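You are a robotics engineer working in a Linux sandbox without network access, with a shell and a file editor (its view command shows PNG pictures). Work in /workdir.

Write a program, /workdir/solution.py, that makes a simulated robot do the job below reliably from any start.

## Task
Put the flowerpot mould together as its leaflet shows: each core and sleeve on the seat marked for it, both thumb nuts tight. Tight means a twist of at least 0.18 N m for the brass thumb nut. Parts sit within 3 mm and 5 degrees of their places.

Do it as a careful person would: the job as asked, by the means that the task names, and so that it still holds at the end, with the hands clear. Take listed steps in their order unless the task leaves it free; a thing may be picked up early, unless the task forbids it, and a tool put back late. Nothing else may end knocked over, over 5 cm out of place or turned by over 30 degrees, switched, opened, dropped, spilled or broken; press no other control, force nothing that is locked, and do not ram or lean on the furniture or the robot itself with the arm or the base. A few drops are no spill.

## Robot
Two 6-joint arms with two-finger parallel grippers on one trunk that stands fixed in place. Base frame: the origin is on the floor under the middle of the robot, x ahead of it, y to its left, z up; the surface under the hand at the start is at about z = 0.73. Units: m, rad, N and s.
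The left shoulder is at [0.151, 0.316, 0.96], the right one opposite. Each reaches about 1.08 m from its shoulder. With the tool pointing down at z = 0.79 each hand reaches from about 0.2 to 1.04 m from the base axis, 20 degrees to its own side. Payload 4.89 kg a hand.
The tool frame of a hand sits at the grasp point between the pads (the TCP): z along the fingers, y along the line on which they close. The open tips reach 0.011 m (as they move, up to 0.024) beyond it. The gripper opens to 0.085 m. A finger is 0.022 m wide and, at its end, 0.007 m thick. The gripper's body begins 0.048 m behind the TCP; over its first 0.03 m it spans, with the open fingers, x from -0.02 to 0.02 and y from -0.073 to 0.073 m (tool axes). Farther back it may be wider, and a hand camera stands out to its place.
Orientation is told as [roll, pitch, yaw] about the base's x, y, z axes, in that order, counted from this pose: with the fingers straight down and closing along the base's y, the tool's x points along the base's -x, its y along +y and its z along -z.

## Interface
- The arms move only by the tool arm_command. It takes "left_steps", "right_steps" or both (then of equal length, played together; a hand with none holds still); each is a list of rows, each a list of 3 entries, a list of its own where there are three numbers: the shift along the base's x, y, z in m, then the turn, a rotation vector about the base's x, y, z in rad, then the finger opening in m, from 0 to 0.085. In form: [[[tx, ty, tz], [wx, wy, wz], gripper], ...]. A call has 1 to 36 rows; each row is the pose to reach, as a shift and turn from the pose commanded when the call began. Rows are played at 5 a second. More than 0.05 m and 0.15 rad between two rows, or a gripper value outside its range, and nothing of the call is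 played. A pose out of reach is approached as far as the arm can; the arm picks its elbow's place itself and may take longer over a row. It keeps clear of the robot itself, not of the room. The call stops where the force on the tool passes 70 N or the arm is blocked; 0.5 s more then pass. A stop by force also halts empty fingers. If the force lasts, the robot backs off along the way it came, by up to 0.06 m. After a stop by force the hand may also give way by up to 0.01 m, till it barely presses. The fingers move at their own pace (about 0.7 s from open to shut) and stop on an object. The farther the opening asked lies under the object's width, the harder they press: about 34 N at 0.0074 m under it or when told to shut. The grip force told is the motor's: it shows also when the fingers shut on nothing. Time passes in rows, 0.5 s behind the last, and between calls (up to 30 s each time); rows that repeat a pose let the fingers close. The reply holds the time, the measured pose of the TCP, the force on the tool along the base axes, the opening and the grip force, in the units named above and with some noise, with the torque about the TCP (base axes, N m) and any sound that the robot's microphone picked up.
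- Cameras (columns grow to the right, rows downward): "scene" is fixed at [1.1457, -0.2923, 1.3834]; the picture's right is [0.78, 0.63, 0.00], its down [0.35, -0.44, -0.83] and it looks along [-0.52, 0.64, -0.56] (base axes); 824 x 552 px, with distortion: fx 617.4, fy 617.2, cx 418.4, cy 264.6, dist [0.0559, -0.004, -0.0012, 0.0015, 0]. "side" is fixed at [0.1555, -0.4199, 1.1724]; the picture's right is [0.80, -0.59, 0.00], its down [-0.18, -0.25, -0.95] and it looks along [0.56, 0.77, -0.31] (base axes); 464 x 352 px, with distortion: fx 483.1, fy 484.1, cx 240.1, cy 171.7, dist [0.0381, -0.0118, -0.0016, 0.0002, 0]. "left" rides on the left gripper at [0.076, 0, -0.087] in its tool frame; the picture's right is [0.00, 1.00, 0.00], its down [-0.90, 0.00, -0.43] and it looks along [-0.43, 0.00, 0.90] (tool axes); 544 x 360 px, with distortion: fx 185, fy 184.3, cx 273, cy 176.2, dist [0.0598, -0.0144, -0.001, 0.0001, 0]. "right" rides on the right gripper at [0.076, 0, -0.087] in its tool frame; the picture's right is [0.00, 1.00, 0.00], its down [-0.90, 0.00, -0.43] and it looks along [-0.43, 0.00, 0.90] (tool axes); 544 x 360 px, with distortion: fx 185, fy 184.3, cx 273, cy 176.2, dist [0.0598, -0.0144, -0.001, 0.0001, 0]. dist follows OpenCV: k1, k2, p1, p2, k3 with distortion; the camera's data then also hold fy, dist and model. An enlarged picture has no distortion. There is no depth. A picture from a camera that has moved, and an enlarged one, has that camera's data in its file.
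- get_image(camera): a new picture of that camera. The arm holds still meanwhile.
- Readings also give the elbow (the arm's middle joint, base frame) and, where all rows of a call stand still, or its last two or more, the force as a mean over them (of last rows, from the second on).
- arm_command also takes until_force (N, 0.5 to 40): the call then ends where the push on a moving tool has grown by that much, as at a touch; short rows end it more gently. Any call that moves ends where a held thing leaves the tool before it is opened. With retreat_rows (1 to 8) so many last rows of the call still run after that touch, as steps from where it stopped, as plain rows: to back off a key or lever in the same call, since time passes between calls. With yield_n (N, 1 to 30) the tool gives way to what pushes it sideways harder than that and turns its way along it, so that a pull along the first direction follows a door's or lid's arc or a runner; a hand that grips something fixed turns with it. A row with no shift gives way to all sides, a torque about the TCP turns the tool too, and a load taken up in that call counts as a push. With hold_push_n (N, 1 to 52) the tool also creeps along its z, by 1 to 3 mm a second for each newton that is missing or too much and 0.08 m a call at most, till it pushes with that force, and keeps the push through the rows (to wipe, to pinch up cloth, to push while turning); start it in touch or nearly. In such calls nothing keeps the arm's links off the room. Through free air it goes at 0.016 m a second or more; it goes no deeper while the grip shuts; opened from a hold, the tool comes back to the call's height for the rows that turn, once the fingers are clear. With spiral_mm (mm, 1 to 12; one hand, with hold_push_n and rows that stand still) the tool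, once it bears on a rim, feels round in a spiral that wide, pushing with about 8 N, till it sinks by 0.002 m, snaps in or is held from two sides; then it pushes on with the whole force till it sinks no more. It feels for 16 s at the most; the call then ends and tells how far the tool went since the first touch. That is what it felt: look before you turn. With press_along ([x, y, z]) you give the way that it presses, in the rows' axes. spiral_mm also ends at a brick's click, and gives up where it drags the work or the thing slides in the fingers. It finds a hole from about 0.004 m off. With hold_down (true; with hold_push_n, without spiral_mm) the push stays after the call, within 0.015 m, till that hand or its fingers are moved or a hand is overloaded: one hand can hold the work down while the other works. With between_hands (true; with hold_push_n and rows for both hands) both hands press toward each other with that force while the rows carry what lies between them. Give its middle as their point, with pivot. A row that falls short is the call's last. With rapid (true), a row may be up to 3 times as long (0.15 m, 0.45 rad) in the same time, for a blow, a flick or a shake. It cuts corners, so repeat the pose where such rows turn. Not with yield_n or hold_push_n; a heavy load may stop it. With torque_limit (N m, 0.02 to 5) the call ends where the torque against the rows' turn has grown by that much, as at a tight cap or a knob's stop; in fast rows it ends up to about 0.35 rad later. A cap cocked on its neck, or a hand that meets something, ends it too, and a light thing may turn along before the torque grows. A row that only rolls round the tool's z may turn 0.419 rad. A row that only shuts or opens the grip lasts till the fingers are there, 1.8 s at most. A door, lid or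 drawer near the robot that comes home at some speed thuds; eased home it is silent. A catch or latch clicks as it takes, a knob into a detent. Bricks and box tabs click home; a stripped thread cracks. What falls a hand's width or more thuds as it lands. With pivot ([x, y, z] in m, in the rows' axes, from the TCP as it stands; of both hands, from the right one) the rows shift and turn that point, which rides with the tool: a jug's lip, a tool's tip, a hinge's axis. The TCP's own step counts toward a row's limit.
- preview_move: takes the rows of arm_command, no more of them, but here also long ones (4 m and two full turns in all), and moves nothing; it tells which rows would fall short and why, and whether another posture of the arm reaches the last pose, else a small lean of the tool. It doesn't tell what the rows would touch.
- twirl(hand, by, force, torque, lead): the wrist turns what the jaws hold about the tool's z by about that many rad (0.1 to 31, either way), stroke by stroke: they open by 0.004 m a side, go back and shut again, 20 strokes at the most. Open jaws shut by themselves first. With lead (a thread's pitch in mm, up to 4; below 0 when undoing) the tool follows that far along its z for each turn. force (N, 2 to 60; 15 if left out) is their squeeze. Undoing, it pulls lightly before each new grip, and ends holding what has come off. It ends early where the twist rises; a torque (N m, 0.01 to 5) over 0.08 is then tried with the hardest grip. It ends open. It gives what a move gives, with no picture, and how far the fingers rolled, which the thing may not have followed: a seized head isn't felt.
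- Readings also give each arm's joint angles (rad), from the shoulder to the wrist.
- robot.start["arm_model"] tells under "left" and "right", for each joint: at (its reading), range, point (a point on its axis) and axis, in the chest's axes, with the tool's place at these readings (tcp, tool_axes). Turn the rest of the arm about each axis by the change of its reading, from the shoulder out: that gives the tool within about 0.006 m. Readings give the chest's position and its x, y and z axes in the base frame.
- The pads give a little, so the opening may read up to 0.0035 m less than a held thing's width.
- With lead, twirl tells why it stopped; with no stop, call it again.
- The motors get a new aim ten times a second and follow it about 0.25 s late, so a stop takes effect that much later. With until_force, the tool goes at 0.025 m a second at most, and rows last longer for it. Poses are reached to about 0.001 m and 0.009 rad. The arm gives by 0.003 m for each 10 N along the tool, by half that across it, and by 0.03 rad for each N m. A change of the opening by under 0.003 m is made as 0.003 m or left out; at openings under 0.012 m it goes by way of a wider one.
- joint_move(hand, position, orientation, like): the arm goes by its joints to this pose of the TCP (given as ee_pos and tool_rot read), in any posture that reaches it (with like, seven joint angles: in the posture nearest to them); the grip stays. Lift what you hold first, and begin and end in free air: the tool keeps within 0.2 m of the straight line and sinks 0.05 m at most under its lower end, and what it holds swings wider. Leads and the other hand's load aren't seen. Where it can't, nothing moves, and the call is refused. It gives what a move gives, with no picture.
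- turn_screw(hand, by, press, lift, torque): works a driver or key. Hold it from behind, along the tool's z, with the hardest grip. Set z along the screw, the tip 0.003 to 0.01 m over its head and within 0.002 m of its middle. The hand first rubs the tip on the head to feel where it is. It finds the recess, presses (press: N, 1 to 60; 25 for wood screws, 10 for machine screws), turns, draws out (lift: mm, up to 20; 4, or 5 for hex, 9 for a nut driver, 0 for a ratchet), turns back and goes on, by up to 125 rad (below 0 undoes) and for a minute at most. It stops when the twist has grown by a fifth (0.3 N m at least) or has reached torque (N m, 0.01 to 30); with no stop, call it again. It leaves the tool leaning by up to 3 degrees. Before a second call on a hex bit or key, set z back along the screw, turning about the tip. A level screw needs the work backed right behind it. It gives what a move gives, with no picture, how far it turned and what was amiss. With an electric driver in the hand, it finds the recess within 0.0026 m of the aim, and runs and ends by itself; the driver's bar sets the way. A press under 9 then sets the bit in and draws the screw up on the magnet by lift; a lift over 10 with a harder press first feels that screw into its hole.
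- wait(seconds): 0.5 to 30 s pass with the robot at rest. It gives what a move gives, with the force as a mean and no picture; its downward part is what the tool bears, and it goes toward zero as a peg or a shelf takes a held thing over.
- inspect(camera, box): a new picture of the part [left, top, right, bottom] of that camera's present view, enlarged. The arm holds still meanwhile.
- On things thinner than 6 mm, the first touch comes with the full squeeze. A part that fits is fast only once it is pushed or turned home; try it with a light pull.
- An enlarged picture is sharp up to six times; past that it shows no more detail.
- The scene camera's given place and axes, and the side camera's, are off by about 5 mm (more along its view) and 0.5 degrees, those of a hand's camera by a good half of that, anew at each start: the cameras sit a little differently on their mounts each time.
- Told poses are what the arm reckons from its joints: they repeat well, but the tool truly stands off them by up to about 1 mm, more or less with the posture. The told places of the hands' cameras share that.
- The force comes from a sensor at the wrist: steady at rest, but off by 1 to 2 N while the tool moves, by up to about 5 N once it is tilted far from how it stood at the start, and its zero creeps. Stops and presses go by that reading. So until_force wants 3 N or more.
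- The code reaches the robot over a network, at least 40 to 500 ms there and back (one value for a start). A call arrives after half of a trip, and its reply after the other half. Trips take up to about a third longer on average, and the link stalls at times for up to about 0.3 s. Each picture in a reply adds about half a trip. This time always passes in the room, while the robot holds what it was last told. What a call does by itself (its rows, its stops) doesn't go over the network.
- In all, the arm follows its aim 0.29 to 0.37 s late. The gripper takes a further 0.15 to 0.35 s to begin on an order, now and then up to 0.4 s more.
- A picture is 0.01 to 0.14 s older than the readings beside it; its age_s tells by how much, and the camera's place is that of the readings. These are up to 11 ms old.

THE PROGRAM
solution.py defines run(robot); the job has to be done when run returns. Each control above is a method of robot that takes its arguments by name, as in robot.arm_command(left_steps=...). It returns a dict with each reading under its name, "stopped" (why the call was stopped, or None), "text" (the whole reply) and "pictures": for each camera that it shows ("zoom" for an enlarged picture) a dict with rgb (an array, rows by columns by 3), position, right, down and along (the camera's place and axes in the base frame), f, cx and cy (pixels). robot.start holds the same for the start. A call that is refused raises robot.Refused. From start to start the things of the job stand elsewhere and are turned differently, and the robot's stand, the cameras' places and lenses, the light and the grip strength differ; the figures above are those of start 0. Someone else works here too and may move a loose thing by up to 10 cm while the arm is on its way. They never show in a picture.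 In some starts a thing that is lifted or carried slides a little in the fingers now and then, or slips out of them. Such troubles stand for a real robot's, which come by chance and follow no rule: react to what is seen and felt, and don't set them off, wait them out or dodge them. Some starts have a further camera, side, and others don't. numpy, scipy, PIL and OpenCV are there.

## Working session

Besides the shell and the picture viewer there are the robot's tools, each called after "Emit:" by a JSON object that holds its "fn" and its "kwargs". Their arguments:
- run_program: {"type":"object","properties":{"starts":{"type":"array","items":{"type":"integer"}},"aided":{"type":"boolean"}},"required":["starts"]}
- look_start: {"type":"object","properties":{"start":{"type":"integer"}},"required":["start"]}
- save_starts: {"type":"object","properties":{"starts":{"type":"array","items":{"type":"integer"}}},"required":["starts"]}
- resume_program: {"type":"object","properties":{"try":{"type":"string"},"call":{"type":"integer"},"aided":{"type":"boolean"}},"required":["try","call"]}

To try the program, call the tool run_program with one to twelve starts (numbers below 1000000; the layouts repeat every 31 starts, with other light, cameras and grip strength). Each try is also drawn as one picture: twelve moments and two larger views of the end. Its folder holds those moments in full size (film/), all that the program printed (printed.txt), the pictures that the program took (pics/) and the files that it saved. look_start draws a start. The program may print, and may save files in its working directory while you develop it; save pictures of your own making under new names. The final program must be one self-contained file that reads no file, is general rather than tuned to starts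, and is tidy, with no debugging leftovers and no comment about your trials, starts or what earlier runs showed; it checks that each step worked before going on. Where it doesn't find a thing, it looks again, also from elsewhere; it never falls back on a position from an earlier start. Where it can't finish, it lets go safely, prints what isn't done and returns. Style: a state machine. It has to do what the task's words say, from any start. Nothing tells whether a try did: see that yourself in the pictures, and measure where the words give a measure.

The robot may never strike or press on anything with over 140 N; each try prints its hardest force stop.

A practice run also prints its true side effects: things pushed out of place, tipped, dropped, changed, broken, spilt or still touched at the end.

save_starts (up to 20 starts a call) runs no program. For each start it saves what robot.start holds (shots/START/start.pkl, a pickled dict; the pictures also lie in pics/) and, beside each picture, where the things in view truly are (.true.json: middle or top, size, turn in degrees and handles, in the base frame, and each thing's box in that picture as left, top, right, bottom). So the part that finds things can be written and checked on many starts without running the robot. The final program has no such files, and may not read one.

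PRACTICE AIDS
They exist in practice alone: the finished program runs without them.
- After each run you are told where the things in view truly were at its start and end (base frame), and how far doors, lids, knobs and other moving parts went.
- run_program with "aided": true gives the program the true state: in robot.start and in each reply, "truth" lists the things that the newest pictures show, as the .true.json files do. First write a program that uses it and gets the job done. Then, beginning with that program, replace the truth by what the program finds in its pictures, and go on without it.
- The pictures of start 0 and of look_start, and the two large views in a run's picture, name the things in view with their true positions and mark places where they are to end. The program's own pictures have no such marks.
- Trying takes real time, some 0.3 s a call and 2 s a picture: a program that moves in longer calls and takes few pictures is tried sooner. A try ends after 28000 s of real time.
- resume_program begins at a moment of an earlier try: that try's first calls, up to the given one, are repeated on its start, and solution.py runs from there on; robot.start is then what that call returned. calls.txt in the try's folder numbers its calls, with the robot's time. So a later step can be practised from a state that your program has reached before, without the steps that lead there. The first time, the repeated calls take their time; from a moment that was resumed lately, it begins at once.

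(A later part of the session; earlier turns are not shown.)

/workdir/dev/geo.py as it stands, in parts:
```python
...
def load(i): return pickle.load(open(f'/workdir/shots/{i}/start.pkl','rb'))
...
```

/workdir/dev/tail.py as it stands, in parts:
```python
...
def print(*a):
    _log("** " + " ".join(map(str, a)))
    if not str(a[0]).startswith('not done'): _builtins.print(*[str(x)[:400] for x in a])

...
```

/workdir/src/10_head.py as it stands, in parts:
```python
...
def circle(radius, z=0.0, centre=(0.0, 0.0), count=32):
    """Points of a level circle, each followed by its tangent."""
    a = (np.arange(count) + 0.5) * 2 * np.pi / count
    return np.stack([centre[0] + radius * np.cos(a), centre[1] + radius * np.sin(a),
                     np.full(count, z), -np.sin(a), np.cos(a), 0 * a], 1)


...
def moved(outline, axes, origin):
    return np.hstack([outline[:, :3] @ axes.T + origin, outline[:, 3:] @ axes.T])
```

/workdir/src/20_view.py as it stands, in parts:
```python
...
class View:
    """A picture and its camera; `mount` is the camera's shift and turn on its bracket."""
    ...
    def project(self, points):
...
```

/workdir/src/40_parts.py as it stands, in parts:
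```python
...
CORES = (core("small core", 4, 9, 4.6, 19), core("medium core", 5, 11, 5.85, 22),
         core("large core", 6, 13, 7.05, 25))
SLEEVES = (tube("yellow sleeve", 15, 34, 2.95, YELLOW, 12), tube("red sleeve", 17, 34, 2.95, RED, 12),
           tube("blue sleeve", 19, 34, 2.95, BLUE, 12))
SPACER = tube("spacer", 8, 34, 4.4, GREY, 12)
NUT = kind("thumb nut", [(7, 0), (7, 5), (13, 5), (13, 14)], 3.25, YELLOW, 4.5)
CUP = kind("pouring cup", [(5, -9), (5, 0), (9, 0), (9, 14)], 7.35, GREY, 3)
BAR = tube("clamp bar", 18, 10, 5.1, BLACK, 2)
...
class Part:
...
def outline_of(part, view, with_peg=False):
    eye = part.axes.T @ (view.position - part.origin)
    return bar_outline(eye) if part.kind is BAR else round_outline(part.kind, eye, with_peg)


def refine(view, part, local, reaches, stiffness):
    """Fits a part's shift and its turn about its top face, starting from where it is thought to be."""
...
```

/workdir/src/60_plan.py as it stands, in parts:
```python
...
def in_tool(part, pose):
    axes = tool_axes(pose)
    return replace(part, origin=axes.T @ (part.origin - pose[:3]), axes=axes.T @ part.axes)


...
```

Emit:
{"fn": "run_program", "kwargs": {"starts": [0,1,3,5,19,22,25,29]}}

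```text
start 0: the program ran to its end; ended at 509 s after 364 calls; force stops 0; side effects: none; picture: runs/011_start0/film.png
truly, at the start (base frame, m): small brass core middle [0.733, 0.45, 0.748], turned -90.0 degrees; yellow mould sleeve middle [0.915, 0.234, 0.747], turned 130.0 degrees; white pouring cup middle [0.678, 0.155, 0.745], turned -90.0 degrees; medium brass core middle [0.788, 0.45, 0.749], turned -90.0 degrees; red mould sleeve middle [0.569, 0.302, 0.747], turned -121.0 degrees; white pouring cup middle [0.733, 0.155, 0.745], turned -90.0 degrees; large brass core middle [0.678, 0.45, 0.751], turned -90.0 degrees; blue mould sleeve middle [0.847, 0.093, 0.747], turned -160.0 degrees; white pouring cup middle [0.788, 0.155, 0.745], turned -90.0 degrees; black clamp bar middle [0.857, 0.395, 0.735], turned -78.0 degrees; steel spacer middle [0.643, 0.07, 0.747], turned -71.0 degrees; steel spacer middle [0.518, 0.304, 0.747], turned -160.0 degrees; brass thumb nut middle [0.592, 0.388, 0.737], turned -166.0 degrees; brass thumb nut middle [0.955, 0.541, 0.737], turned 67.0 degrees; green door panel middle [0.685, -0.015, 0.789], turned -90.0 degrees; glazed wall pane middle [0.725, -0.015, 0.789], turned -90.0 degrees
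truly, at the end (base frame, m): small brass core middle [0.698, 0.348, 0.749], turned -60.0 degrees; yellow mould sleeve middle [0.698, 0.348, 0.761], turned 129.0 degrees; white pouring cup middle [0.678, 0.155, 0.745], turned -90.0 degrees; medium brass core middle [0.698, 0.305, 0.75], turned -120.0 degrees; red mould sleeve middle [0.698, 0.305, 0.761], turned -164.0 degrees; white pouring cup middle [0.733, 0.155, 0.745], turned -90.0 degrees; large brass core middle [0.698, 0.262, 0.752], turned 120.0 degrees; blue mould sleeve middle [0.699, 0.262, 0.761], turned 51.0 degrees; white pouring cup middle [0.788, 0.155, 0.745], turned -90.0 degrees; black clamp bar middle [0.857, 0.395, 0.735], turned -78.0 degrees; steel spacer middle [0.638, 0.039, 0.737], turned 20.0 degrees; steel spacer middle [0.698, 0.383, 0.761], turned -158.0 degrees; brass thumb nut middle [0.592, 0.388, 0.737], turned -166.0 degrees; brass thumb nut middle [0.955, 0.541, 0.737], turned 67.0 degrees; mould leaflet middle [1.058, 0.277, 0.863], turned -90.0 degrees
CARRY: stopped in row 3 (left hand): the held thing left the tool; the commanded pose is now the measured one
left: 7

start 1: the program ran to its end; ended at 287 s after 169 calls; force stops 0; side effects: none; picture: runs/011_start1/film.png
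truly, at the start (base frame, m): small brass core middle [0.533, 0.55, 0.748], turned -90.0 degrees; yellow mould sleeve middle [0.634, 0.275, 0.747], turned -150.0 degrees; white pouring cup middle [0.478, 0.255, 0.745], turned -90.0 degrees; medium brass core middle [0.588, 0.55, 0.749], turned -90.0 degrees; red mould sleeve middle [0.714, 0.373, 0.747], turned 95.0 degrees; white pouring cup middle [0.533, 0.255, 0.745], turned -90.0 degrees; large brass core middle [0.478, 0.55, 0.751], turned -90.0 degrees; blue mould sleeve middle [0.331, 0.222, 0.747], turned 54.0 degrees; white pouring cup middle [0.588, 0.255, 0.745], turned -90.0 degrees; black clamp bar middle [0.645, 0.409, 0.735], turned -102.0 degrees; steel spacer middle [0.688, 0.599, 0.747], turned 131.0 degrees; steel spacer middle [0.562, 0.451, 0.747], turned -46.0 degrees; brass thumb nut middle [0.372, 0.428, 0.737], turned 132.0 degrees; brass thumb nut middle [0.553, 0.619, 0.737], turned 123.0 degrees; glazed wall pane middle [0.561, 0.085, 0.789], turned -90.0 degrees; glazed wall pane middle [0.525, 0.085, 0.789], turned -90.0 degrees
truly, at the end (base frame, m): small brass core middle [0.498, 0.448, 0.749], turned 105.0 degrees; yellow mould sleeve middle [0.634, 0.275, 0.747], turned -150.0 degrees; white pouring cup middle [0.478, 0.255, 0.745], turned -90.0 degrees; medium brass core middle [0.498, 0.405, 0.75], turned 135.0 degrees; red mould sleeve middle [0.714, 0.373, 0.747], turned 95.0 degrees; white pouring cup middle [0.533, 0.255, 0.745], turned -90.0 degrees; large brass core middle [0.498, 0.362, 0.752], turned -150.0 degrees; blue mould sleeve middle [0.331, 0.222, 0.747], turned 54.0 degrees; white pouring cup middle [0.588, 0.255, 0.745], turned -90.0 degrees; black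 clamp bar middle [0.645, 0.409, 0.735], turned -102.0 degrees; steel spacer middle [0.688, 0.599, 0.747], turned 131.0 degrees; steel spacer middle [0.562, 0.451, 0.747], turned -46.0 degrees; brass thumb nut middle [0.372, 0.428, 0.737], turned 132.0 degrees; brass thumb nut middle [0.553, 0.619, 0.737], turned 123.0 degrees; mould leaflet middle [0.865, 0.43, 0.863], turned -85.0 degrees; brick plinth middle [0.545, -0.08, 0.74], turned -90.0 degrees
CARRY: the small core is not in the hand
GRASP: the small core is not where it was
GRASP: the small core is not where it was
GRASP: the small core is not where it was
GRASP: the small core is not where it was
left: 12

start 3: the program ran to its end; ended at 980 s after 459 calls; force stops 0; side effects: none; picture: runs/011_start3/film.png
truly, at the start (base frame, m): small brass core middle [0.633, 0.5, 0.748], turned -90.0 degrees; yellow mould sleeve middle [0.688, 0.356, 0.747], turned 153.0 degrees; white pouring cup middle [0.578, 0.205, 0.745], turned -90.0 degrees; medium brass core middle [0.688, 0.5, 0.749], turned -90.0 degrees; red mould sleeve middle [0.768, 0.494, 0.747], turned -7.0 degrees; white pouring cup middle [0.633, 0.205, 0.745], turned -90.0 degrees; large brass core middle [0.578, 0.5, 0.751], turned -90.0 degrees; blue mould sleeve middle [0.76, 0.168, 0.747], turned -47.0 degrees; white pouring cup middle [0.688, 0.205, 0.745], turned -90.0 degrees; black clamp bar middle [0.445, 0.289, 0.735], turned 28.0 degrees; steel spacer middle [0.7, 0.421, 0.747], turned -75.0 degrees; steel spacer middle [0.637, 0.422, 0.747], turned -170.0 degrees; brass thumb nut middle [0.606, 0.58, 0.737], turned -52.0 degrees; brass thumb nut middle [0.778, 0.576, 0.737], turned -144.0 degrees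; green door panel middle [0.585, 0.035, 0.789], turned -90.0 degrees; glazed wall pane middle [0.625, 0.035, 0.789], turned -90.0 degrees
truly, at the end (base frame, m): small brass core middle [0.598, 0.398, 0.749], turned -75.0 degrees; yellow mould sleeve middle [0.598, 0.398, 0.761], turned 138.0 degrees; white pouring cup middle [0.599, 0.398, 0.791], turned 90.0 degrees; medium brass core middle [0.598, 0.355, 0.75], turned 58.0 degrees; red mould sleeve middle [0.599, 0.355, 0.761], turned 172.0 degrees; white pouring cup middle [0.598, 0.354, 0.791], turned -90.0 degrees; large brass core middle [0.598, 0.312, 0.752], turned 45.0 degrees; blue mould sleeve middle [0.599, 0.312, 0.761], turned 14.0 degrees; white pouring cup middle [0.598, 0.311, 0.791], turned -89.0 degrees; black clamp bar middle [0.598, 0.355, 0.783], turned 90.0 degrees; steel spacer middle [0.598, 0.433, 0.761], turned 6.0 degrees; steel spacer middle [0.598, 0.277, 0.761], turned -77.0 degrees; brass thumb nut middle [0.598, 0.277, 0.795], turned 170.0 degrees; brass thumb nut middle [0.598, 0.433, 0.795], turned 78.0 degrees; green door panel middle [0.585, 0.035, 0.789], turned -90.0 degrees; glazed wall pane middle [0.625, 0.035, 0.789], turned -90.0 degrees
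left: 0

start 5: the program ran to its end; ended at 1104 s after 490 calls; force stops 0; side effects: none; picture: runs/011_start5/film.png
truly, at the start (base frame, m): small brass core middle [0.633, 0.5, 0.748], turned -90.0 degrees; yellow mould sleeve middle [0.576, 0.575, 0.747], turned -59.0 degrees; white pouring cup middle [0.578, 0.205, 0.745], turned -90.0 degrees; medium brass core middle [0.688, 0.5, 0.749], turned -90.0 degrees; red mould sleeve middle [0.527, 0.371, 0.747], turned 8.0 degrees; white pouring cup middle [0.633, 0.205, 0.745], turned -90.0 degrees; large brass core middle [0.578, 0.5, 0.751], turned -90.0 degrees; blue mould sleeve middle [0.681, 0.267, 0.747], turned 150.0 degrees; white pouring cup middle [0.688, 0.205, 0.745], turned -90.0 degrees; black clamp bar middle [0.74, 0.389, 0.735], turned -132.0 degrees; steel spacer middle [0.577, 0.152, 0.747], turned 8.0 degrees; steel spacer middle [0.644, 0.156, 0.747], turned -23.0 degrees; brass thumb nut middle [0.78, 0.538, 0.737], turned 85.0 degrees; brass thumb nut middle [0.69, 0.591, 0.737], turned -47.0 degrees; green door panel middle [0.585, 0.035, 0.789], turned -90.0 degrees; glazed wall pane middle [0.625, 0.035, 0.789], turned -90.0 degrees
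truly, at the end (base frame, m): small brass core middle [0.598, 0.398, 0.749], turned -56.0 degrees; yellow mould sleeve middle [0.597, 0.398, 0.761], turned -43.0 degrees; white pouring cup middle [0.598, 0.398, 0.791], turned 93.0 degrees; medium brass core middle [0.598, 0.355, 0.75], turned 75.0 degrees; red mould sleeve middle [0.597, 0.355, 0.761], turned 90.0 degrees; white pouring cup middle [0.598, 0.355, 0.791], turned -90.0 degrees; large brass core middle [0.598, 0.312, 0.752], turned 45.0 degrees; blue mould sleeve middle [0.599, 0.312, 0.761], turned 153.0 degrees; white pouring cup middle [0.598, 0.312, 0.791], turned -90.0 degrees; black clamp bar middle [0.598, 0.355, 0.783], turned -90.0 degrees; steel spacer middle [0.598, 0.277, 0.761], turned 22.0 degrees; steel spacer middle [0.598, 0.433, 0.761], turned 157.0 degrees; brass thumb nut middle [0.598, 0.433, 0.795], turned -54.0 degrees; brass thumb nut middle [0.598, 0.277, 0.795], turned 180.0 degrees; green door panel middle [0.585, 0.035, 0.789], turned -90.0 degrees; glazed wall pane middle [0.625, 0.035, 0.789], turned -90.0 degrees
GRASP: the thumb nut is not where it was
left: 0

start 19: the program ran to its end; ended at 246 s after 165 calls; force stops 0; side effects: none; picture: runs/011_start19/film.png
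truly, at the start (base frame, m): small brass core middle [0.533, 0.5, 0.748], turned -90.0 degrees; yellow mould sleeve middle [0.394, 0.352, 0.747], turned 48.0 degrees; white pouring cup middle [0.478, 0.205, 0.745], turned -90.0 degrees; medium brass core middle [0.588, 0.5, 0.749], turned -90.0 degrees; red mould sleeve middle [0.718, 0.139, 0.747], turned 127.0 degrees; white pouring cup middle [0.533, 0.205, 0.745], turned -90.0 degrees; large brass core middle [0.478, 0.5, 0.751], turned -90.0 degrees; blue mould sleeve middle [0.644, 0.443, 0.747], turned 110.0 degrees; white pouring cup middle [0.588, 0.205, 0.745], turned -90.0 degrees; black clamp bar middle [0.323, 0.504, 0.735], turned -82.0 degrees; steel spacer middle [0.333, 0.268, 0.747], turned -102.0 degrees; steel spacer middle [0.536, 0.362, 0.747], turned -141.0 degrees; brass thumb nut middle [0.601, 0.345, 0.737], turned -83.0 degrees; brass thumb nut middle [0.636, 0.246, 0.737], turned 15.0 degrees; green door panel middle [0.485, 0.035, 0.789], turned -90.0 degrees; glazed wall pane middle [0.525, 0.035, 0.789], turned -90.0 degrees
truly, at the end (base frame, m): small brass core middle [0.533, 0.5, 0.748], turned -90.0 degrees; yellow mould sleeve middle [0.368, 0.365, 0.747], turned 56.0 degrees; white pouring cup middle [0.478, 0.205, 0.745], turned -90.0 degrees; medium brass core middle [0.588, 0.5, 0.749], turned -90.0 degrees; red mould sleeve middle [0.718, 0.139, 0.747], turned 127.0 degrees; white pouring cup middle [0.533, 0.205, 0.745], turned -90.0 degrees; large brass core middle [0.377, 0.243, 0.742], turned -68.0 degrees; blue mould sleeve middle [0.644, 0.443, 0.747], turned 110.0 degrees; white pouring cup middle [0.588, 0.205, 0.745], turned -90.0 degrees; black clamp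 bar middle [0.323, 0.504, 0.735], turned -82.0 degrees; steel spacer middle [0.333, 0.268, 0.747], turned -102.0 degrees; steel spacer middle [0.536, 0.362, 0.747], turned -141.0 degrees; brass thumb nut middle [0.601, 0.345, 0.737], turned -83.0 degrees; brass thumb nut middle [0.636, 0.246, 0.737], turned 15.0 degrees; mould leaflet middle [0.867, 0.363, 0.863], turned -94.0 degrees; brick plinth middle [0.545, -0.13, 0.74], turned -90.0 degrees
CARRY: stopped in row 15 (left hand): the held thing left the tool; the commanded pose is now the measured one
left: 14

start 22: the program ran to its end; ended at 217 s after 171 calls; force stops 0; side effects: none; picture: runs/011_start22/film.png
truly, at the start (base frame, m): small brass core middle [0.633, 0.45, 0.748], turned -90.0 degrees; yellow mould sleeve middle [0.733, 0.492, 0.747], turned 73.0 degrees; white pouring cup middle [0.578, 0.155, 0.745], turned -90.0 degrees; medium brass core middle [0.688, 0.45, 0.749], turned -90.0 degrees; red mould sleeve middle [0.517, 0.098, 0.747], turned -133.0 degrees; white pouring cup middle [0.633, 0.155, 0.745], turned -90.0 degrees; large brass core middle [0.578, 0.45, 0.751], turned -90.0 degrees; blue mould sleeve middle [0.632, 0.534, 0.747], turned -1.0 degrees; white pouring cup middle [0.688, 0.155, 0.745], turned -90.0 degrees; black clamp bar middle [0.759, 0.18, 0.735], turned -91.0 degrees; steel spacer middle [0.821, 0.161, 0.747], turned 70.0 degrees; steel spacer middle [0.687, 0.339, 0.747], turned -176.0 degrees; brass thumb nut middle [0.749, 0.422, 0.737], turned -113.0 degrees; brass thumb nut middle [0.577, 0.504, 0.737], turned -38.0 degrees; green door panel middle [0.585, -0.015, 0.789], turned -90.0 degrees; glazed wall pane middle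 [0.625, -0.015, 0.789], turned -90.0 degrees
truly, at the end (base frame, m): small brass core middle [0.633, 0.45, 0.748], turned -90.0 degrees; yellow mould sleeve middle [0.733, 0.492, 0.747], turned 73.0 degrees; white pouring cup middle [0.578, 0.155, 0.745], turned -90.0 degrees; medium brass core middle [0.688, 0.45, 0.749], turned -90.0 degrees; red mould sleeve middle [0.517, 0.098, 0.747], turned -133.0 degrees; white pouring cup middle [0.633, 0.155, 0.745], turned -90.0 degrees; large brass core middle [0.526, 0.485, 0.742], turned -150.0 degrees; blue mould sleeve middle [0.632, 0.534, 0.747], turned -1.0 degrees; white pouring cup middle [0.688, 0.155, 0.745], turned -90.0 degrees; black clamp bar middle [0.759, 0.18, 0.735], turned -91.0 degrees; steel spacer middle [0.821, 0.161, 0.747], turned 70.0 degrees; steel spacer middle [0.687, 0.339, 0.747], turned -176.0 degrees; brass thumb nut middle [0.749, 0.422, 0.737], turned -113.0 degrees; brass thumb nut middle [0.577, 0.504, 0.737], turned -38.0 degrees; grooved white post middle [0.767, 0.024, 0.801], turned -90.0 degrees; grooved white post middle [0.819, 0.024, 0.801], turned -90.0 degrees
CARRY: stopped in row 3 (left hand): the held thing left the tool; the commanded pose is now the measured one
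left: 14

start 25: the program ran to its end; ended at 405 s after 291 calls; force stops 0; side effects: none; picture: runs/011_start25/film.png
truly, at the start (base frame, m): small brass core middle [0.683, 0.55, 0.748], turned -90.0 degrees; yellow mould sleeve middle [0.848, 0.385, 0.747], turned -136.0 degrees; white pouring cup middle [0.628, 0.255, 0.745], turned -90.0 degrees; medium brass core middle [0.738, 0.55, 0.749], turned -90.0 degrees; red mould sleeve middle [0.547, 0.398, 0.747], turned -84.0 degrees; white pouring cup middle [0.683, 0.255, 0.745], turned -90.0 degrees; large brass core middle [0.628, 0.55, 0.751], turned -90.0 degrees; blue mould sleeve middle [0.738, 0.422, 0.747], turned -142.0 degrees; white pouring cup middle [0.738, 0.255, 0.745], turned -90.0 degrees; black clamp bar middle [0.722, 0.2, 0.735], turned 9.0 degrees; steel spacer middle [0.764, 0.357, 0.747], turned -178.0 degrees; steel spacer middle [0.57, 0.303, 0.747], turned -111.0 degrees; brass thumb nut middle [0.538, 0.537, 0.737], turned -151.0 degrees; brass thumb nut middle [0.775, 0.601, 0.737], turned -159.0 degrees; green door panel middle [0.635, 0.085, 0.789], turned -90.0 degrees; glazed wall pane middle [0.675, 0.085, 0.789], turned -90.0 degrees
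truly, at the end (base frame, m): small brass core middle [0.648, 0.448, 0.749], turned 79.0 degrees; yellow mould sleeve middle [0.648, 0.448, 0.761], turned -136.0 degrees; white pouring cup middle [0.628, 0.255, 0.745], turned -90.0 degrees; medium brass core middle [0.648, 0.405, 0.75], turned 134.0 degrees; red mould sleeve middle [0.649, 0.405, 0.761], turned -85.0 degrees; white pouring cup middle [0.683, 0.255, 0.745], turned -90.0 degrees; large brass core middle [0.648, 0.362, 0.752], turned 50.0 degrees; blue mould sleeve middle [0.731, 0.339, 0.748], turned 148.0 degrees; white pouring cup middle [0.738, 0.255, 0.745], turned -90.0 degrees; black clamp bar middle [0.722, 0.2, 0.735], turned 9.0 degrees; steel spacer middle [0.764, 0.358, 0.747], turned -178.0 degrees; steel spacer middle [0.57, 0.303, 0.747], turned -111.0 degrees; brass thumb nut middle [0.538, 0.537, 0.737], turned -151.0 degrees; brass thumb nut middle [0.775, 0.601, 0.737], turned -159.0 degrees
CARRY: stopped in row 6 (left hand): the held thing left the tool; the commanded pose is now the measured one
left: 9

start 29: the program ran to its end; ended at 993 s after 474 calls; force stops 0; side effects: none; picture: runs/011_start29/film.png
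truly, at the start (base frame, m): small brass core middle [0.533, 0.45, 0.748], turned -90.0 degrees; yellow mould sleeve middle [0.72, 0.305, 0.747], turned 177.0 degrees; white pouring cup middle [0.478, 0.155, 0.745], turned -90.0 degrees; medium brass core middle [0.588, 0.45, 0.749], turned -90.0 degrees; red mould sleeve middle [0.58, 0.33, 0.747], turned -178.0 degrees; white pouring cup middle [0.533, 0.155, 0.745], turned -90.0 degrees; large brass core middle [0.478, 0.45, 0.751], turned -90.0 degrees; blue mould sleeve middle [0.388, 0.216, 0.747], turned 15.0 degrees; white pouring cup middle [0.588, 0.155, 0.745], turned -90.0 degrees; black clamp bar middle [0.651, 0.281, 0.735], turned -91.0 degrees; steel spacer middle [0.545, 0.287, 0.747], turned 128.0 degrees; steel spacer middle [0.678, 0.451, 0.747], turned 43.0 degrees; brass thumb nut middle [0.619, 0.094, 0.737], turned -145.0 degrees; brass thumb nut middle [0.399, 0.277, 0.737], turned 118.0 degrees; green door panel middle [0.485, -0.015, 0.789], turned -90.0 degrees; glazed wall pane middle [0.525, -0.015, 0.789], turned -90.0 degrees
truly, at the end (base frame, m): small brass core middle [0.498, 0.348, 0.749], turned -80.0 degrees; yellow mould sleeve middle [0.498, 0.348, 0.761], turned 121.0 degrees; white pouring cup middle [0.498, 0.348, 0.791], turned 91.0 degrees; medium brass core middle [0.498, 0.305, 0.75], turned 75.0 degrees; red mould sleeve middle [0.499, 0.305, 0.761], turned -179.0 degrees; white pouring cup middle [0.498, 0.305, 0.791], turned -89.0 degrees; large brass core middle [0.498, 0.262, 0.752], turned 105.0 degrees; blue mould sleeve middle [0.498, 0.261, 0.761], turned 1.0 degrees; white pouring cup middle [0.498, 0.262, 0.791], turned -90.0 degrees; black clamp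 bar middle [0.498, 0.305, 0.783], turned -90.0 degrees; steel spacer middle [0.498, 0.227, 0.761], turned -158.0 degrees; steel spacer middle [0.498, 0.383, 0.761], turned 69.0 degrees; brass thumb nut middle [0.498, 0.227, 0.795], turned 54.0 degrees; brass thumb nut middle [0.498, 0.383, 0.795], turned 159.0 degrees; green door panel middle [0.485, -0.015, 0.789], turned -90.0 degrees; glazed wall pane middle [0.525, -0.015, 0.789], turned -90.0 degrees
GRASP: stopped in row 4 (left hand): the held thing left the tool; the commanded pose is now the measured one
GRASP: the yellow sleeve is not where it was
left: 0
```

```bash
cd /workdir/runs; for s in 0 1 19 22 25 29; do echo "== $s"; grep -m1 -B5 -A3 -E 'left the tool|not in the hand' 011_start$s/log.txt | cut -c1-150; done; for s in 0 1 3 5 19 22 25 29; do echo "== $s" $(grep ' grip ' 011_start$s/log.txt | cut -d' ' -f4- | tr -s ' ' | tr '\n' ' '); done; grep -h -E 'twi' 011_start{3,5,29}/log.txt | cut -c1-260
```

```text
== 0
383 #253 located s0.93 [-1.  -0.5 -0. ]
383 #253 plan [0.643 0.07  0.765 0.    0.    1.571] 0.032
386 #255 close s0.97 [-0.2  0.2 -0. ]
390 #258 close s1.00 [-0.  -0.2 -0. ]
399 #263 gripped 0.0148 [-0.2  0.   0. ]
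402 #265 stopped: stopped in row 3 (left hand): the held thing left the tool
402 #265 ** CARRY: stopped in row 3 (left hand): the held thing left the tool; the commanded pose is now the measured one
402 #265 > RECOVER
403 #266 lost? 0.0065 [ 0.6  0.1  0.8 -0.   0.   1.6] 0.0845
== 1
170 #103 located s0.97 [-0.3  0.2  0. ]
170 #103 plan [ 0.533  0.551  0.77   0.     0.1   -1.572] 0.034
174 #105 close s1.00 [ 0. -0.  0.]
179 #108 close s1.00 [-0.2  0.3  0. ]
188 #114 gripped 0.0181 [ 0.1 -0.2 -0.3]
204 #121 ** CARRY: the small core is not in the hand
204 #121 > RECOVER
206 #122 lost? 0.012 [ 0.5  0.4  0.8 -0.   0.1  1.6] 0.0429
209 #124 > LOCATE small core
== 19
74 #51 located s0.97 [-0.3 -0.   0. ]
74 #51 plan [ 0.48   0.502  0.769  0.     0.18  -2.355] 0.042
78 #53 close s0.93 [-0.1 -0.2  0. ]
83 #56 close s0.78 [-0.5  0.   0. ]
92 #62 gripped 0.026 [-0.5 -0.8  0.4]
104 #66 stopped: stopped in row 15 (left hand): the held thing left the tool
104 #66 ** CARRY: stopped in row 15 (left hand): the held thing left the tool; the commanded pose is now the measured one
104 #66 > RECOVER
105 #67 lost? 0.018 [0.5 0.3 0.9 0.  0.2 1.6] 0.103
== 22
67 #53 located s0.88 [1.3 0.2 0. ]
67 #53 plan [ 0.579  0.447  0.771  0.     0.34  -2.095] 0.042
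70 #55 close s0.95 [-0.1  0.3  0. ]
75 #58 close s0.93 [0.4 0.4 0. ]
83 #64 gripped 0.0256 [-0.1 -0.1  0.2]
86 #66 stopped: stopped in row 3 (left hand): the held thing left the tool
86 #66 ** CARRY: stopped in row 3 (left hand): the held thing left the tool; the commanded pose is now the measured one
86 #66 > RECOVER
87 #67 lost? 0.0179 [ 0.6  0.4  0.9 -0.   0.3 -2.1] 0.103
== 25
273 #180 located s0.85 [-0.1 -0.3  0. ]
273 #180 plan [0.738 0.422 0.765 0.    0.    2.619] 0.054
276 #182 close s0.93 [-0.1 -0.3 -0. ]
280 #185 close s0.93 [ 0.1  0.  -0. ]
288 #190 gripped 0.0367 [ 0.1 -0.1 -0.1]
292 #193 stopped: stopped in row 6 (left hand): the held thing left the tool
292 #193 ** CARRY: stopped in row 6 (left hand): the held thing left the tool; the commanded pose is now the measured one
292 #193 > RECOVER
294 #194 lost? 0.0301 [ 0.7  0.4  0.9  0.  -0.   2. ] 0.0892
== 29
148 #104 located s0.97 [-0.1  0.1  0. ]
148 #104 plan [ 0.533  0.449  0.77   0.    -0.26   1.311] 0.034
158 #109 close s0.95 [0.1 0.2 0. ]
163 #112 close s0.95 [-0.3  0.1  0. ]
166 #114 gripped 0.0176 [-0.1  1.   0.6]
168 #115 stopped: stopped in row 4 (left hand): the held thing left the tool
168 #115 ** GRASP: stopped in row 4 (left hand): the held thing left the tool; the commanded pose is now the measured one
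168 #115 > RECOVER
169 #116 lost? 0.0097 [ 0.5  0.4  0.8 -0.  -0.3  1.3] 0.0414
== 0 s0.84 [ 0.3 -0.9 0.1] s0.90 [-0.4 0.6 0.2] s0.87 [ 0.5 -0.3 -0.2] s0.78 [-1. 0.4 0. ] s0.89 [-0.4 -0.1 -0. ] s0.73 [ 0.6 0.1 -0. ] s0.85 [ 0.5 0.1 -0.1]
== 1 s0.89 [-0.1 0.1 0. ] s0.83 [-1.3 -0.2 -0.2]
== 3 s0.84 [-0.2 1.2 -0.1] s0.81 [ 0.2 -0. 0.1] s0.88 [ 0.1 -0. -0. ] s0.94 [ 0.1 -0.3 -0. ] s0.95 [0.3 0.2 0.1] s0.88 [-0.8 0.1 -0. ] s0.82 [0.1 0. 0. ] s0.79 [-1. -0. -0.3] s0.83 [-0.8 -0. 0. ] s0.90 [ 0.2 -0.2 -0. ] s0.85 [0.4 0.3 0. ] s0.79 [ 0.2 -0.2 -0. ] s0.82 [-0.1 0.1 -0. ] s0.82 [-0. -0.1 0. ]
== 5 s0.83 [-1.1 0.4 -0.4] s0.82 [-1.4 -0. -0.5] s0.92 [-0.4 0.3 0.1] s0.83 [-0.2 0.4 0.2] s0.75 [-0.2 -0.3 0. ] s0.84 [-0.1 -0.1 -0. ] s0.82 [-1.9 0.1 -0. ] s0.85 [-0.3 0.1 -0. ] s0.65 [ 0.4 -0.1 -0. ] s0.90 [-1.7 0.3 -0. ] s0.82 [-1.7 0.2 0. ] s0.84 [-1.6 -0.1 -0. ] s0.88 [0.1 0. 0. ] s0.88 [-0.3 0.1 0. ]
== 19
== 22
== 25 s0.85 [ 1.5 -0. 0.4] s0.83 [1.4 0.6 0.4] s0.80 [ 1.8 -0. 0.3] s0.96 [ 0. 0.2 -0. ] s0.88 [-0.3 -0. -0. ]
== 29 s0.86 [2. 0.1 0.7] s0.85 [1.8 0.5 0.6] s0.91 [ 0.3 0.1 -0.1] s0.93 [ 0.5 -0.1 -0. ] s0.92 [ 0.2 0.4 -0. ] s0.87 [-0.1 -0.5 0. ] s0.87 [-0.4 -0.2 0.1] s0.73 [ 0.7 -0.1 0. ] s0.83 [ 0.6 -0. 0. ] s0.86 [-0.4 0.2 -0. ] s0.87 [ 1.8 0.2 -0. ] s0.86 [ 2. -0.3 0. ] s0.91 [-0. 0.2 -0. ] s0.85 [-0.1 -0. -0. ]
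548 #323 twirl 4.205 19.72 7 [1.1 0.3]
613 #324 twirl 3.23 15.71 6 [0.8 0.5]
637 #325 stopped: the twist at the wrist rose to the torque asked for
637 #325 twirl 2.914 1.379 3 [0.6 0.2]
643 #330 twist [(0.003, 0.19), (0.017, 0.34), (0.028, 0.29), (0.036, 0.37)]
774 #375 twirl 2.472 19.9 7 [1.9 0.4]
838 #376 twirl 1.268 15.71 6 [ 1.4 -0.1]
863 #377 stopped: the twist at the wrist rose to the torque asked for
863 #377 twirl 1.502 1.379 3 [ 1.3 -0.1]
582 #338 twirl 2.413 19.72 7 [ 0.3 -1.1]
644 #339 twirl 0.803 15.71 6 [ 0.3 -1.1]
720 #340 twirl 0.8684 11.13 8 [ 0.3 -0.9]
732 #341 stopped: the twist at the wrist rose to the torque asked for
732 #341 twirl 0.9684 0 2 [ 0.3 -0.9]
750 #356 twist [(0.004, 0.27), (0.02, 0.24), (0.03, 0.26), (0.041, 0.21), (0.051, 0.3), (0.064, 0.16), (0.076, 0.15), (0.088, 0.22), (0.1, 0.15), (0.112, 0.19), (0.124, 0.14), (0.137, 0.22), (0.149, 0.19), (0.163, 0.19)]
899 #416 twirl 4.891 19.9 7 [ 0.1 -0.5]
962 #417 twirl 2.904 15.71 6 [0.7 0. ]
986 #418 stopped: the twist at the wrist rose to the torque asked for
986 #418 twirl 2.622 1.065 3 [-0.4 -0.6]
575 #346 twirl 3.603 19.72 7 [0.7 0.8]
640 #347 twirl 2.209 15.71 6 [0.2 0.6]
664 #348 stopped: the twist at the wrist rose to the torque asked for
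664 #348 twirl 2.401 1.396 3 [0.2 1.4]
673 #356 twist [(0.001, 0.17), (0.012, 0.26), (0.026, 0.34), (0.034, 0.31), (0.046, 0.36), (0.059, 0.34), (0.069, 0.37)]
779 #384 twirl 4.493 20.07 7 [-0.2  1.1]
843 #385 twirl 3.578 15.71 6 [1.1 1.3]
866 #386 stopped: the twist at the wrist rose to the torque asked for
866 #386 twirl 3.617 1.065 3 [0.4 1.3]
```

```bash
cd /workdir/runs && python3 - <<'EOF'
import pickle,numpy as np
np.set_printoptions(suppress=True,precision=3,linewidth=200)
for s in (0,1,19,22,25,29):
    log=pickle.load(open(f'011_start{s}/rec.pkl','rb'))
    print('==',s)
    ks=[i for i,(n,kw,r) in enumerate(log) if 'left the tool' in str(r.get('stopped'))]
    if not ks:
        k=[int(l.split()[1][1:]) for l in open(f'011_start{s}/log.txt') if 'not in the hand' in l][0]
    else: k=ks[0]
    for i in range(k-4,k+2):
        n,kw,r=log[i]
        if n=='arm_command': print(i,r['time_s'],len(kw['left_steps']),np.array(kw['left_steps'][-1][0]),np.array(kw['left_steps'][-1][1]),round(kw['left_steps'][-1][2],4),'|',r['left_ee_pos'],r['left_opening'],r['left_gripper_force'],[v for k2,v in r.items() if 'sound' in k2 or 'heard' in k2])
    if s==19: print(log[k][2]['text'])
EOF
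```

```text
== 0
261 395.5 2 [0. 0. 0.] [0. 0. 0.] 0.032 | [0.6432, 0.0698, 0.7651] 0.0316 0.1 []
262 396.7 2 [-0. -0.  0.] [0. 0. 0.] 0.032 | [0.6432, 0.0697, 0.7651] 0.0316 0.0 []
263 398.9 2 [0. 0. 0.] [0. 0. 0.] 0.008 | [0.6424, 0.0691, 0.765] 0.0148 25.7 []
264 400.4 4 [0.   0.   0.02] [0. 0. 0.] 0.008 | [0.6422, 0.0692, 0.785] 0.0148 25.3 []
265 401.7 3 [0.    0.    0.064] [0. 0. 0.] 0.008 | [0.6426, 0.0691, 0.8497] 0.0065 0.0 []
266 402.9 2 [0. 0. 0.] [0. 0. 0.] 0.008 | [0.6428, 0.0691, 0.8495] 0.0065 0.1 []
== 1
117 194.6 6 [-0.005 -0.166  0.   ] [0. 0. 0.] 0.01 | [0.5274, 0.3848, 0.8446] 0.012 18.7 []
118 198.1 13 [0. 0. 0.] [-0.002  0.001  1.639] 0.01 | [0.5282, 0.3852, 0.8446] 0.012 18.7 []
119 201.5 12 [0. 0. 0.] [-0.001 -0.002  1.503] 0.01 | [0.5281, 0.3849, 0.8446] 0.012 19.1 []
120 203.0 3 [-0.03   0.063  0.   ] [0. 0. 0.] 0.01 | [0.498, 0.4478, 0.8443] 0.012 18.8 []
121 204.5 3 [ 0.     0.    -0.045] [0. 0. 0.] 0.01 | [0.4977, 0.4478, 0.7995] 0.012 18.9 []
122 205.9 2 [0. 0. 0.] [0. 0. 0.] 0.01 | [0.4977, 0.4478, 0.7997] 0.012 18.9 []
== 19
62 92.4 2 [0. 0. 0.] [0. 0. 0.] 0.018 | [0.4798, 0.5024, 0.7687] 0.026 26.8 []
63 94.1 4 [0.    0.    0.029] [0. 0. 0.] 0.018 | [0.4797, 0.5024, 0.7984] 0.026 27.7 []
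64 95.8 3 [0.   0.   0.06] [0. 0. 0.] 0.018 | [0.479, 0.5017, 0.8586] 0.026 27.0 []
65 99.9 16 [ 0.01  -0.098  0.   ] [-0.001 -0.001  2.031] 0.018 | [0.4898, 0.4038, 0.8586] 0.026 27.2 []
66 103.6 15 [ 0.01  -0.092  0.   ] [ 0.002 -0.     1.896] 0.018 | [0.4994, 0.3113, 0.859] 0.0149 0.1 []
67 104.9 2 [0. 0. 0.] [0. 0. 0.] 0.018 | [0.4997, 0.3116, 0.8587] 0.018 0.1 []
time_s: 103.6
left_ee_pos: [0.4994, 0.3113, 0.859]
left_tool_rot: [0.0, 0.176, 1.574]
left_ft_force: [0.4, -0.5, 0.2]
left_ft_torque: [0.07, 0.04, -0.01]
left_opening: 0.0149
left_gripper_force: 0.1
left_joint angles: [-0.155, 0.122, 0.0, 2.251, 2.347, 1.398, 1.415]
left_elbow: [0.1121, 0.4208, 1.382]
right_ee_pos: [0.4497, -0.3499, 1.0801]
right_tool_rot: [-0.002, 0.0, -0.002]
right_ft_force: [-0.2, -0.2, 0.2]
right_ft_torque: [0.03, -0.01, -0.01]
right_opening: 0.0853
right_gripper_force: 0.0
right_joint angles: [-0.166, -0.278, 0.0, 1.969, 1.691, 1.573, -0.164]
right_elbow: [-0.054, -0.3941, 1.3691]
left joints allow a turn about the tool's z of: [4.363, -1.571]
chest position: [-0.0002, -0.0001, 0.9601]
chest axes: [[1.0, 0.0, 0.0002], [0.0, 1.0, 0.0001], [-0.0002, -0.0001, 1.0]]
stopped in row 15 (left hand): the held thing left the tool; the commanded pose is now the measured one
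== 22
62 79.5 2 [-0.  0.  0.] [0. 0. 0.] 0.042 | [0.5785, 0.4488, 0.7705] 0.0424 0.1 []
63 80.7 2 [ 0. -0.  0.] [0. 0. 0.] 0.042 | [0.5785, 0.4488, 0.7705] 0.0424 0.0 []
64 82.8 2 [0. 0. 0.] [0. 0. 0.] 0.018 | [0.5785, 0.4485, 0.7704] 0.0256 26.1 []
65 84.4 4 [0.    0.    0.029] [0. 0. 0.] 0.018 | [0.5787, 0.4481, 0.7995] 0.0256 25.8 []
66 85.8 3 [0.    0.    0.061] [0. 0. 0.] 0.018 | [0.5783, 0.448, 0.8603] 0.0179 0.1 []
67 86.9 2 [0. 0. 0.] [0. 0. 0.] 0.018 | [0.5784, 0.4479, 0.8604] 0.0179 0.0 []
== 25
189 285.3 2 [-0.  0.  0.] [0. 0. 0.] 0.054 | [0.7385, 0.4221, 0.7645] 0.0542 0.0 []
190 287.7 2 [0. 0. 0.] [0. 0. 0.] 0.03 | [0.7385, 0.422, 0.7646] 0.0367 20.7 []
191 289.3 4 [0.   0.   0.02] [0. 0. 0.] 0.03 | [0.7386, 0.4222, 0.7843] 0.0367 20.7 []
192 290.8 3 [0.    0.    0.069] [0. 0. 0.] 0.03 | [0.7384, 0.4221, 0.8533] 0.0367 21.0 []
193 292.5 9 [-0.09 -0.06  0.  ] [ 0.001  0.005 -1.047] 0.03 | [0.6814, 0.3848, 0.8538] 0.0301 0.1 []
194 293.7 2 [0. 0. 0.] [0. 0. 0.] 0.03 | [0.6814, 0.3848, 0.8538] 0.0301 0.1 []
== 29
111 162.7 13 [ 0.     0.    -0.029] [0. 0. 0.] 0.034 | [0.5325, 0.449, 0.77] 0.0338 0.0 []
113 164.0 2 [-0.  0.  0.] [-0.  0.  0.] 0.034 | [0.5325, 0.449, 0.77] 0.0338 0.0 []
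114 166.4 2 [0. 0. 0.] [0. 0. 0.] 0.01 | [0.5324, 0.449, 0.77] 0.0176 22.3 []
115 167.7 4 [0.    0.    0.029] [0. 0. 0.] 0.01 | [0.5321, 0.4488, 0.7985] 0.0097 0.1 []
116 168.8 2 [0. 0. 0.] [0. 0. 0.] 0.01 | [0.5321, 0.4488, 0.7984] 0.0097 0.0 []
```

```bash
cd /workdir/runs && cat > ../dev/lib.py <<'EOF'
import glob,pickle,time,sys,os
exec(''.join(open(f).read() for f in sorted(glob.glob('/workdir/src/[1-7]*.py'))))
np.set_printoptions(suppress=True,linewidth=200,precision=1)
KINDS={k.name:k for k in CORES+SLEEVES+(SPACER,NUT,CUP,BAR)}
NM={'small brass core':CORES[0],'medium brass core':CORES[1],'large brass core':CORES[2],'yellow mould sleeve':SLEEVES[0],'red mould sleeve':SLEEVES[1],'blue mould sleeve':SLEEVES[2],'white pouring cup':CUP,'black clamp bar':BAR,'steel spacer':SPACER,'brass thumb nut':NUT}
def rec(d): return pickle.load(open(f'/workdir/runs/{d}/rec.pkl','rb'))
def shots(d): return pickle.load(open(f'/workdir/runs/{d}/shots.pkl','rb'))
def pose_at(log,i):
    while 'left_ee_pos' not in log[i][2]: i-=1
    return np.r_[log[i][2]['left_ee_pos'],log[i][2]['left_tool_rot']]
def draw(view,parts,text='',peg=True):
    im=np.clip(255*(view.rgb/255)**0.7,0,255).astype(np.uint8)[:,:,::-1].copy()
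    for part in parts:
        for u,v in view.project(moved(outline_of(part,view,peg),part.axes,part.origin)[:,:3]):
            if abs(u)<2000 and abs(v)<2000: cv2.circle(im,(int(u*16),int(v*16)),16,(255,0,255),-1,cv2.LINE_AA,4)
    cv2.putText(im,text,(4,20),0,0.6,(0,255,255),2)
    return im
def sheet(ims,cols=4,w=400,name='/workdir/dev/m.png'):
    ims=[cv2.resize(i,(w,w*i.shape[0]//i.shape[1]),interpolation=cv2.INTER_AREA) for i in ims]
    while len(ims)%cols: ims.append(0*ims[0])
    cv2.imwrite(name,np.vstack([np.hstack(ims[j:j+cols]) for j in range(0,len(ims),cols)]))
EOF
cd ../dev && python3 - <<'EOF'
from lib import *
ims=[]
for s in (5,25,29,3):
    d=f'011_start{s}'; log=rec(d); L=open(f'../runs/{d}/log.txt').read().split('\n')
    print('==',s)
    for n,tag,mount,name,o,a in shots(d):
        if tag!='grip': continue
        v=View(log[n][2]['pictures']['zoom'],mount); p=Part(KINDS[name],o,a); pose=pose_at(log,n)
        q=refine(v,p,outline_of(p,v),(1.5,0.8,0.5,0.4),(3,3,3,0.3,0.3,0.3 if name=='clamp bar' else 1e7))
        gp,gq=in_tool(p,pose),in_tool(q,pose)
        k=[i for i,l in enumerate(L) if f'#{n} grip' in l][0]
        low=[l.split(' ',2)[2].split(']')[0][:30] for l in L[k+1:k+5] if 'lowered' in l or 'spiral' in l]
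        print(name[:7].ljust(7),' '.join(L[k].split(' ',4)[4].split()),'free',(gq.origin-gp.origin)*1000,np.degrees(Rotation.from_matrix(gq.axes@gp.axes.T).as_rotvec())[:2],round(q.support,2),[' '.join(x.split()[:5]) for x in low])
log=rec('011_start1')
for i in (114,115,116): print(log[i][2]['left_opening'],log[i][2]['left_ee_pos'],log[i][2]['time_s'])
EOF
```

```text
== 5
large c [-1.1 0.4 -0.4] free [ 0.1 -0.1 -0. ] [0.1 0.2] 0.9 ['lowered [-0. -0.1 -0.4 -0.']
medium  [-1.4 -0. -0.5] free [-0.2  0.1  0.5] [-0.2  0.3] 0.9 ['lowered [-0. 0.1 -0.2 3.']
small c [-0.4 0.3 0.1] free [ 0.  -0.1 -0. ] [0.5 0.2] 0.94 ['lowered [-0.4 0.5 7.7 -1.', 'spiral [-0.6 0.4 -0.7 -3.']
yellow  [-0.2 0.4 0.2] free [ 0.9  0.  -1. ] [-0.2  0.3] 0.96 ['lowered [ 0.3 0.1 7.7', 'spiral [-0.7 2.4 -0.3 -7.']
red sle [-0.2 -0.3 0. ] free [-0.8  0.   1.2] [0.1 0. ] 0.89 ['lowered [ 0.5 0.4 7.3', 'spiral [ -1.6 1.6 0.1']
blue sl [-0.1 -0.1 -0. ] free [-0.5  0.1  0.8] [-0.1  0.1] 0.85 ['lowered [ 0.3 0.2 -0.2']
spacer  [-1.9 0.1 -0. ] free [ 0.4 -0.2 -0.3] [0.2 0.4] 0.83 ['lowered [-0.3 0.5 35.8 2.', 'spiral [-0.2 1.9 -0.2 4.']
spacer  [-0.3 0.1 -0. ] free [-0.1 -0.   0.4] [0.1 0.3] 0.87 ['lowered [ 0.2 0.2 48.6', 'spiral [-0.7 0.7 -2.2 -7.']
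clamp b [ 0.4 -0.1 -0. ] free [-1.   0.1  1.2] [0.  0.2] 0.9 ['lowered [ 0.2 0.2 16.1', 'spiral [ 0.2 -0.6 0.']
thumb n [-1.7 0.3 -0. ] free [-0.3  0.   0.6] [-0.   0.6] 0.81 ['lowered [-0.5 0.4 6.2 -2.']
thumb n [-1.7 0.2 0. ] free [-1.2 -0.   1.5] [ 0.4 -0.1] 0.8 ['lowered [-0.7 0.5 6.8 -0.']
pouring [-1.6 -0.1 -0. ] free [0.  0.1 0.2] [-0.6  0.7] 0.94 ['lowered [-0. 0.2 7.3 -4.', 'spiral [-0.1 0.1 -3.4 0.']
pouring [0.1 0. 0. ] free [-0.  -0.   0.2] [0.3 0.5] 0.9 ['lowered [ 0.2 0.2 -0.']
pouring [-0.3 0.1 0. ] free [ 0.4 -0.  -0.3] [0.1 0.5] 0.88 ['lowered [-0.3 0.3 7.5 0.', 'spiral [ -1. 0.1 -1.2']
== 25
large c [ 1.5 -0. 0.4] free [-0.5  0.1  0.8] [-0.4 -0.2] 0.86 ['lowered [ 0.3 -0. 1.3']
medium  [1.4 0.6 0.4] free [ 0.1 -0.2 -0.1] [0.7 0.2] 0.83 ['lowered [-0.6 0.4 -0.1 1.']
small c [ 1.8 -0. 0.3] free [-0.2 -0.3  0.3] [1.1 0. ] 0.83 ['lowered [-0.2 -0.3 0.5 -1.']
yellow  [ 0. 0.2 -0. ] free [-0.3 -0.1  0.4] [ 0.2 -0. ] 0.96 ['lowered [ 0.3 -0.6 0.1']
red sle [-0.3 -0. -0. ] free [-0.5 -0.1  0.7] [0.1 0. ] 0.89 ['lowered [ 0.3 -0. 0.1']
== 29
large c [2. 0.1 0.7] free [-0.   0.1 -0. ] [-0.2 -0.1] 0.93 ['lowered [-0.2 0.3 -0. -3.']
medium  [1.8 0.5 0.6] free [-0.2  0.2  0.4] [-0.6  0.3] 0.9 ['lowered [-0.2 -0. 0.3 2.']
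small c [ 0.3 0.1 -0.1] free [-0.2  0.   0.3] [-0.1  0.2] 0.93 ['lowered [ 0.2 0.1 -0.1']
yellow  [ 0.5 -0.1 -0. ] free [-0.6  0.1  0.9] [-0.2  0.1] 0.94 ['lowered [-0.4 0.1 0.1 0.']
red sle [ 0.2 0.4 -0. ] free [-0.3 -0.   0.6] [0.  0.2] 0.93 ['lowered [ 0.3 0.3 0.1']
blue sl [-0.1 -0.5 0. ] free [-0.4  0.1  0.5] [-0.2 -0.1] 0.87 ['lowered [ 0.1 -0.5 -0.3']
spacer  [-0.4 -0.2 0.1] free [ 0.2  0.1 -0.3] [-0.3  0. ] 0.89 ['lowered [ 0.1 0.3 0.']
spacer  [ 0.7 -0.1 0. ] free [ 0.2  0.  -0.1] [-0.1  0.3] 0.75 ['lowered [ 0.5 0.4 -0.1']
clamp b [ 0.6 -0. 0. ] free [-0.5  0.   0.9] [-0.3 -0.2] 0.94 ['lowered [ 0.6 -1. 5.1', 'spiral [ 0.6 -0.8 -0.1']
thumb n [-0.4 0.2 -0. ] free [-0.3  0.1  0.4] [-0.4  0.1] 0.83 ['lowered [-0. 0.2 6.2 0.']
thumb n [ 1.8 0.2 -0. ] free [-0.6 -0.1  0.6] [ 0.3 -0.6] 0.87 ['lowered [-0.1 0.4 6.7 -3.']
pouring [ 2. -0.3 0. ] free [ 0.2  0.1 -0.2] [-0.6  0.6] 0.88 ['lowered [ 0.4 -0. 7.6', 'spiral [ 0.9 -0.8 0.2']
pouring [-0. 0.2 -0. ] free [-0.1  0.1  0.2] [-0.3  0.3] 0.9 ['lowered [ 0.2 -0.3 7.9', 'spiral [ -0.4 -1. 0.5']
pouring [-0.1 -0. -0. ] free [-0.2  0.1  0.4] [-0.3  0.4] 0.93 ['lowered [-0. 0. 7.9 -1.', 'spiral [-0.1 0.1 0.5 3.']
== 3
large c [-0.2 1.2 -0.1] free [-0.1  0.1  0. ] [-0.3 -0.1] 0.94 ['lowered [ 0.2 0. -0.']
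medium  [ 0.2 -0. 0.1] free [-1.   0.2  1.4] [-0.8 -0.8] 0.94 ['lowered [ 0.1 -0.3 1.1']
small c [ 0.1 -0. -0. ] free [-0.2 -0.   0.3] [0. 0.] 0.91 ['lowered [-0.4 -0.6 0.2 -2.']
yellow  [ 0.1 -0.3 -0. ] free [-0.1 -0.   0.1] [ 0. -0.] 0.94 ['lowered [ 0.1 -0.3 0.1']
red sle [0.3 0.2 0.1] free [-0.1 -0.   0.1] [ 0. -0.] 0.97 ['lowered [ 0. 0.4 -0.4']
blue sl [-0.8 0.1 -0. ] free [-0.6 -0.1  0.6] [-0.  -0.1] 0.9 ['lowered [ 0.4 -0. 0.']
spacer  [0.1 0. 0. ] free [ 0.3  0.1 -0.1] [-0.2  0.4] 0.85 ['lowered [-0.1 0.3 0.2 -1.']
spacer  [-1. -0. -0.3] free [-0.5 -0.1  0.5] [ 0.1 -0. ] 0.81 ['lowered [-0. -0.1 42.1 -1.', 'spiral [ 0.1 0. -0.1']
clamp b [-0.8 -0. 0. ] free [-0.1 -0.1  0.5] [ 0.1 -0. ] 0.9 ['lowered [ 0. -0.3 6.7', 'spiral [ 0.5 -0.4 -0.1']
thumb n [ 0.2 -0.2 -0. ] free [-0.7 -0.2  0.8] [ 0.8 -0.4] 0.85 ['lowered [ 0. -0.3 6.3']
thumb n [0.4 0.3 0. ] free [-1.2 -0.2  1.5] [ 0.6 -0.2] 0.85 ['lowered [-0.4 -0.4 6.4 4.']
pouring [ 0.2 -0.2 -0. ] free [ 0.6  0.6 -0.6] [-2.8  0.3] 0.85 ['lowered [ 0.7 -0.6 6.9', 'spiral [ 0.6 -0.4 -0.7']
pouring [-0.1 0.1 -0. ] free [ 0.3 -0.  -0.3] [0.  0.2] 0.84 ['lowered [ 0.4 -0.5 7.7', 'spiral [-0. -0.9 -0.1 -2.']
pouring [-0. -0.1 0. ] free [ 0.2 -0.  -0.2] [0.1 0.2] 0.85 ['lowered [ 0. -0. 7.5', 'spiral [ 0.6 -0.9 0.3']
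0.0181 [0.5328, 0.5505, 0.7698] 188.2
0.0181 [0.5328, 0.5506, 0.7993] 189.9
0.0181 [0.5327, 0.5504, 0.8445] 191.8
```

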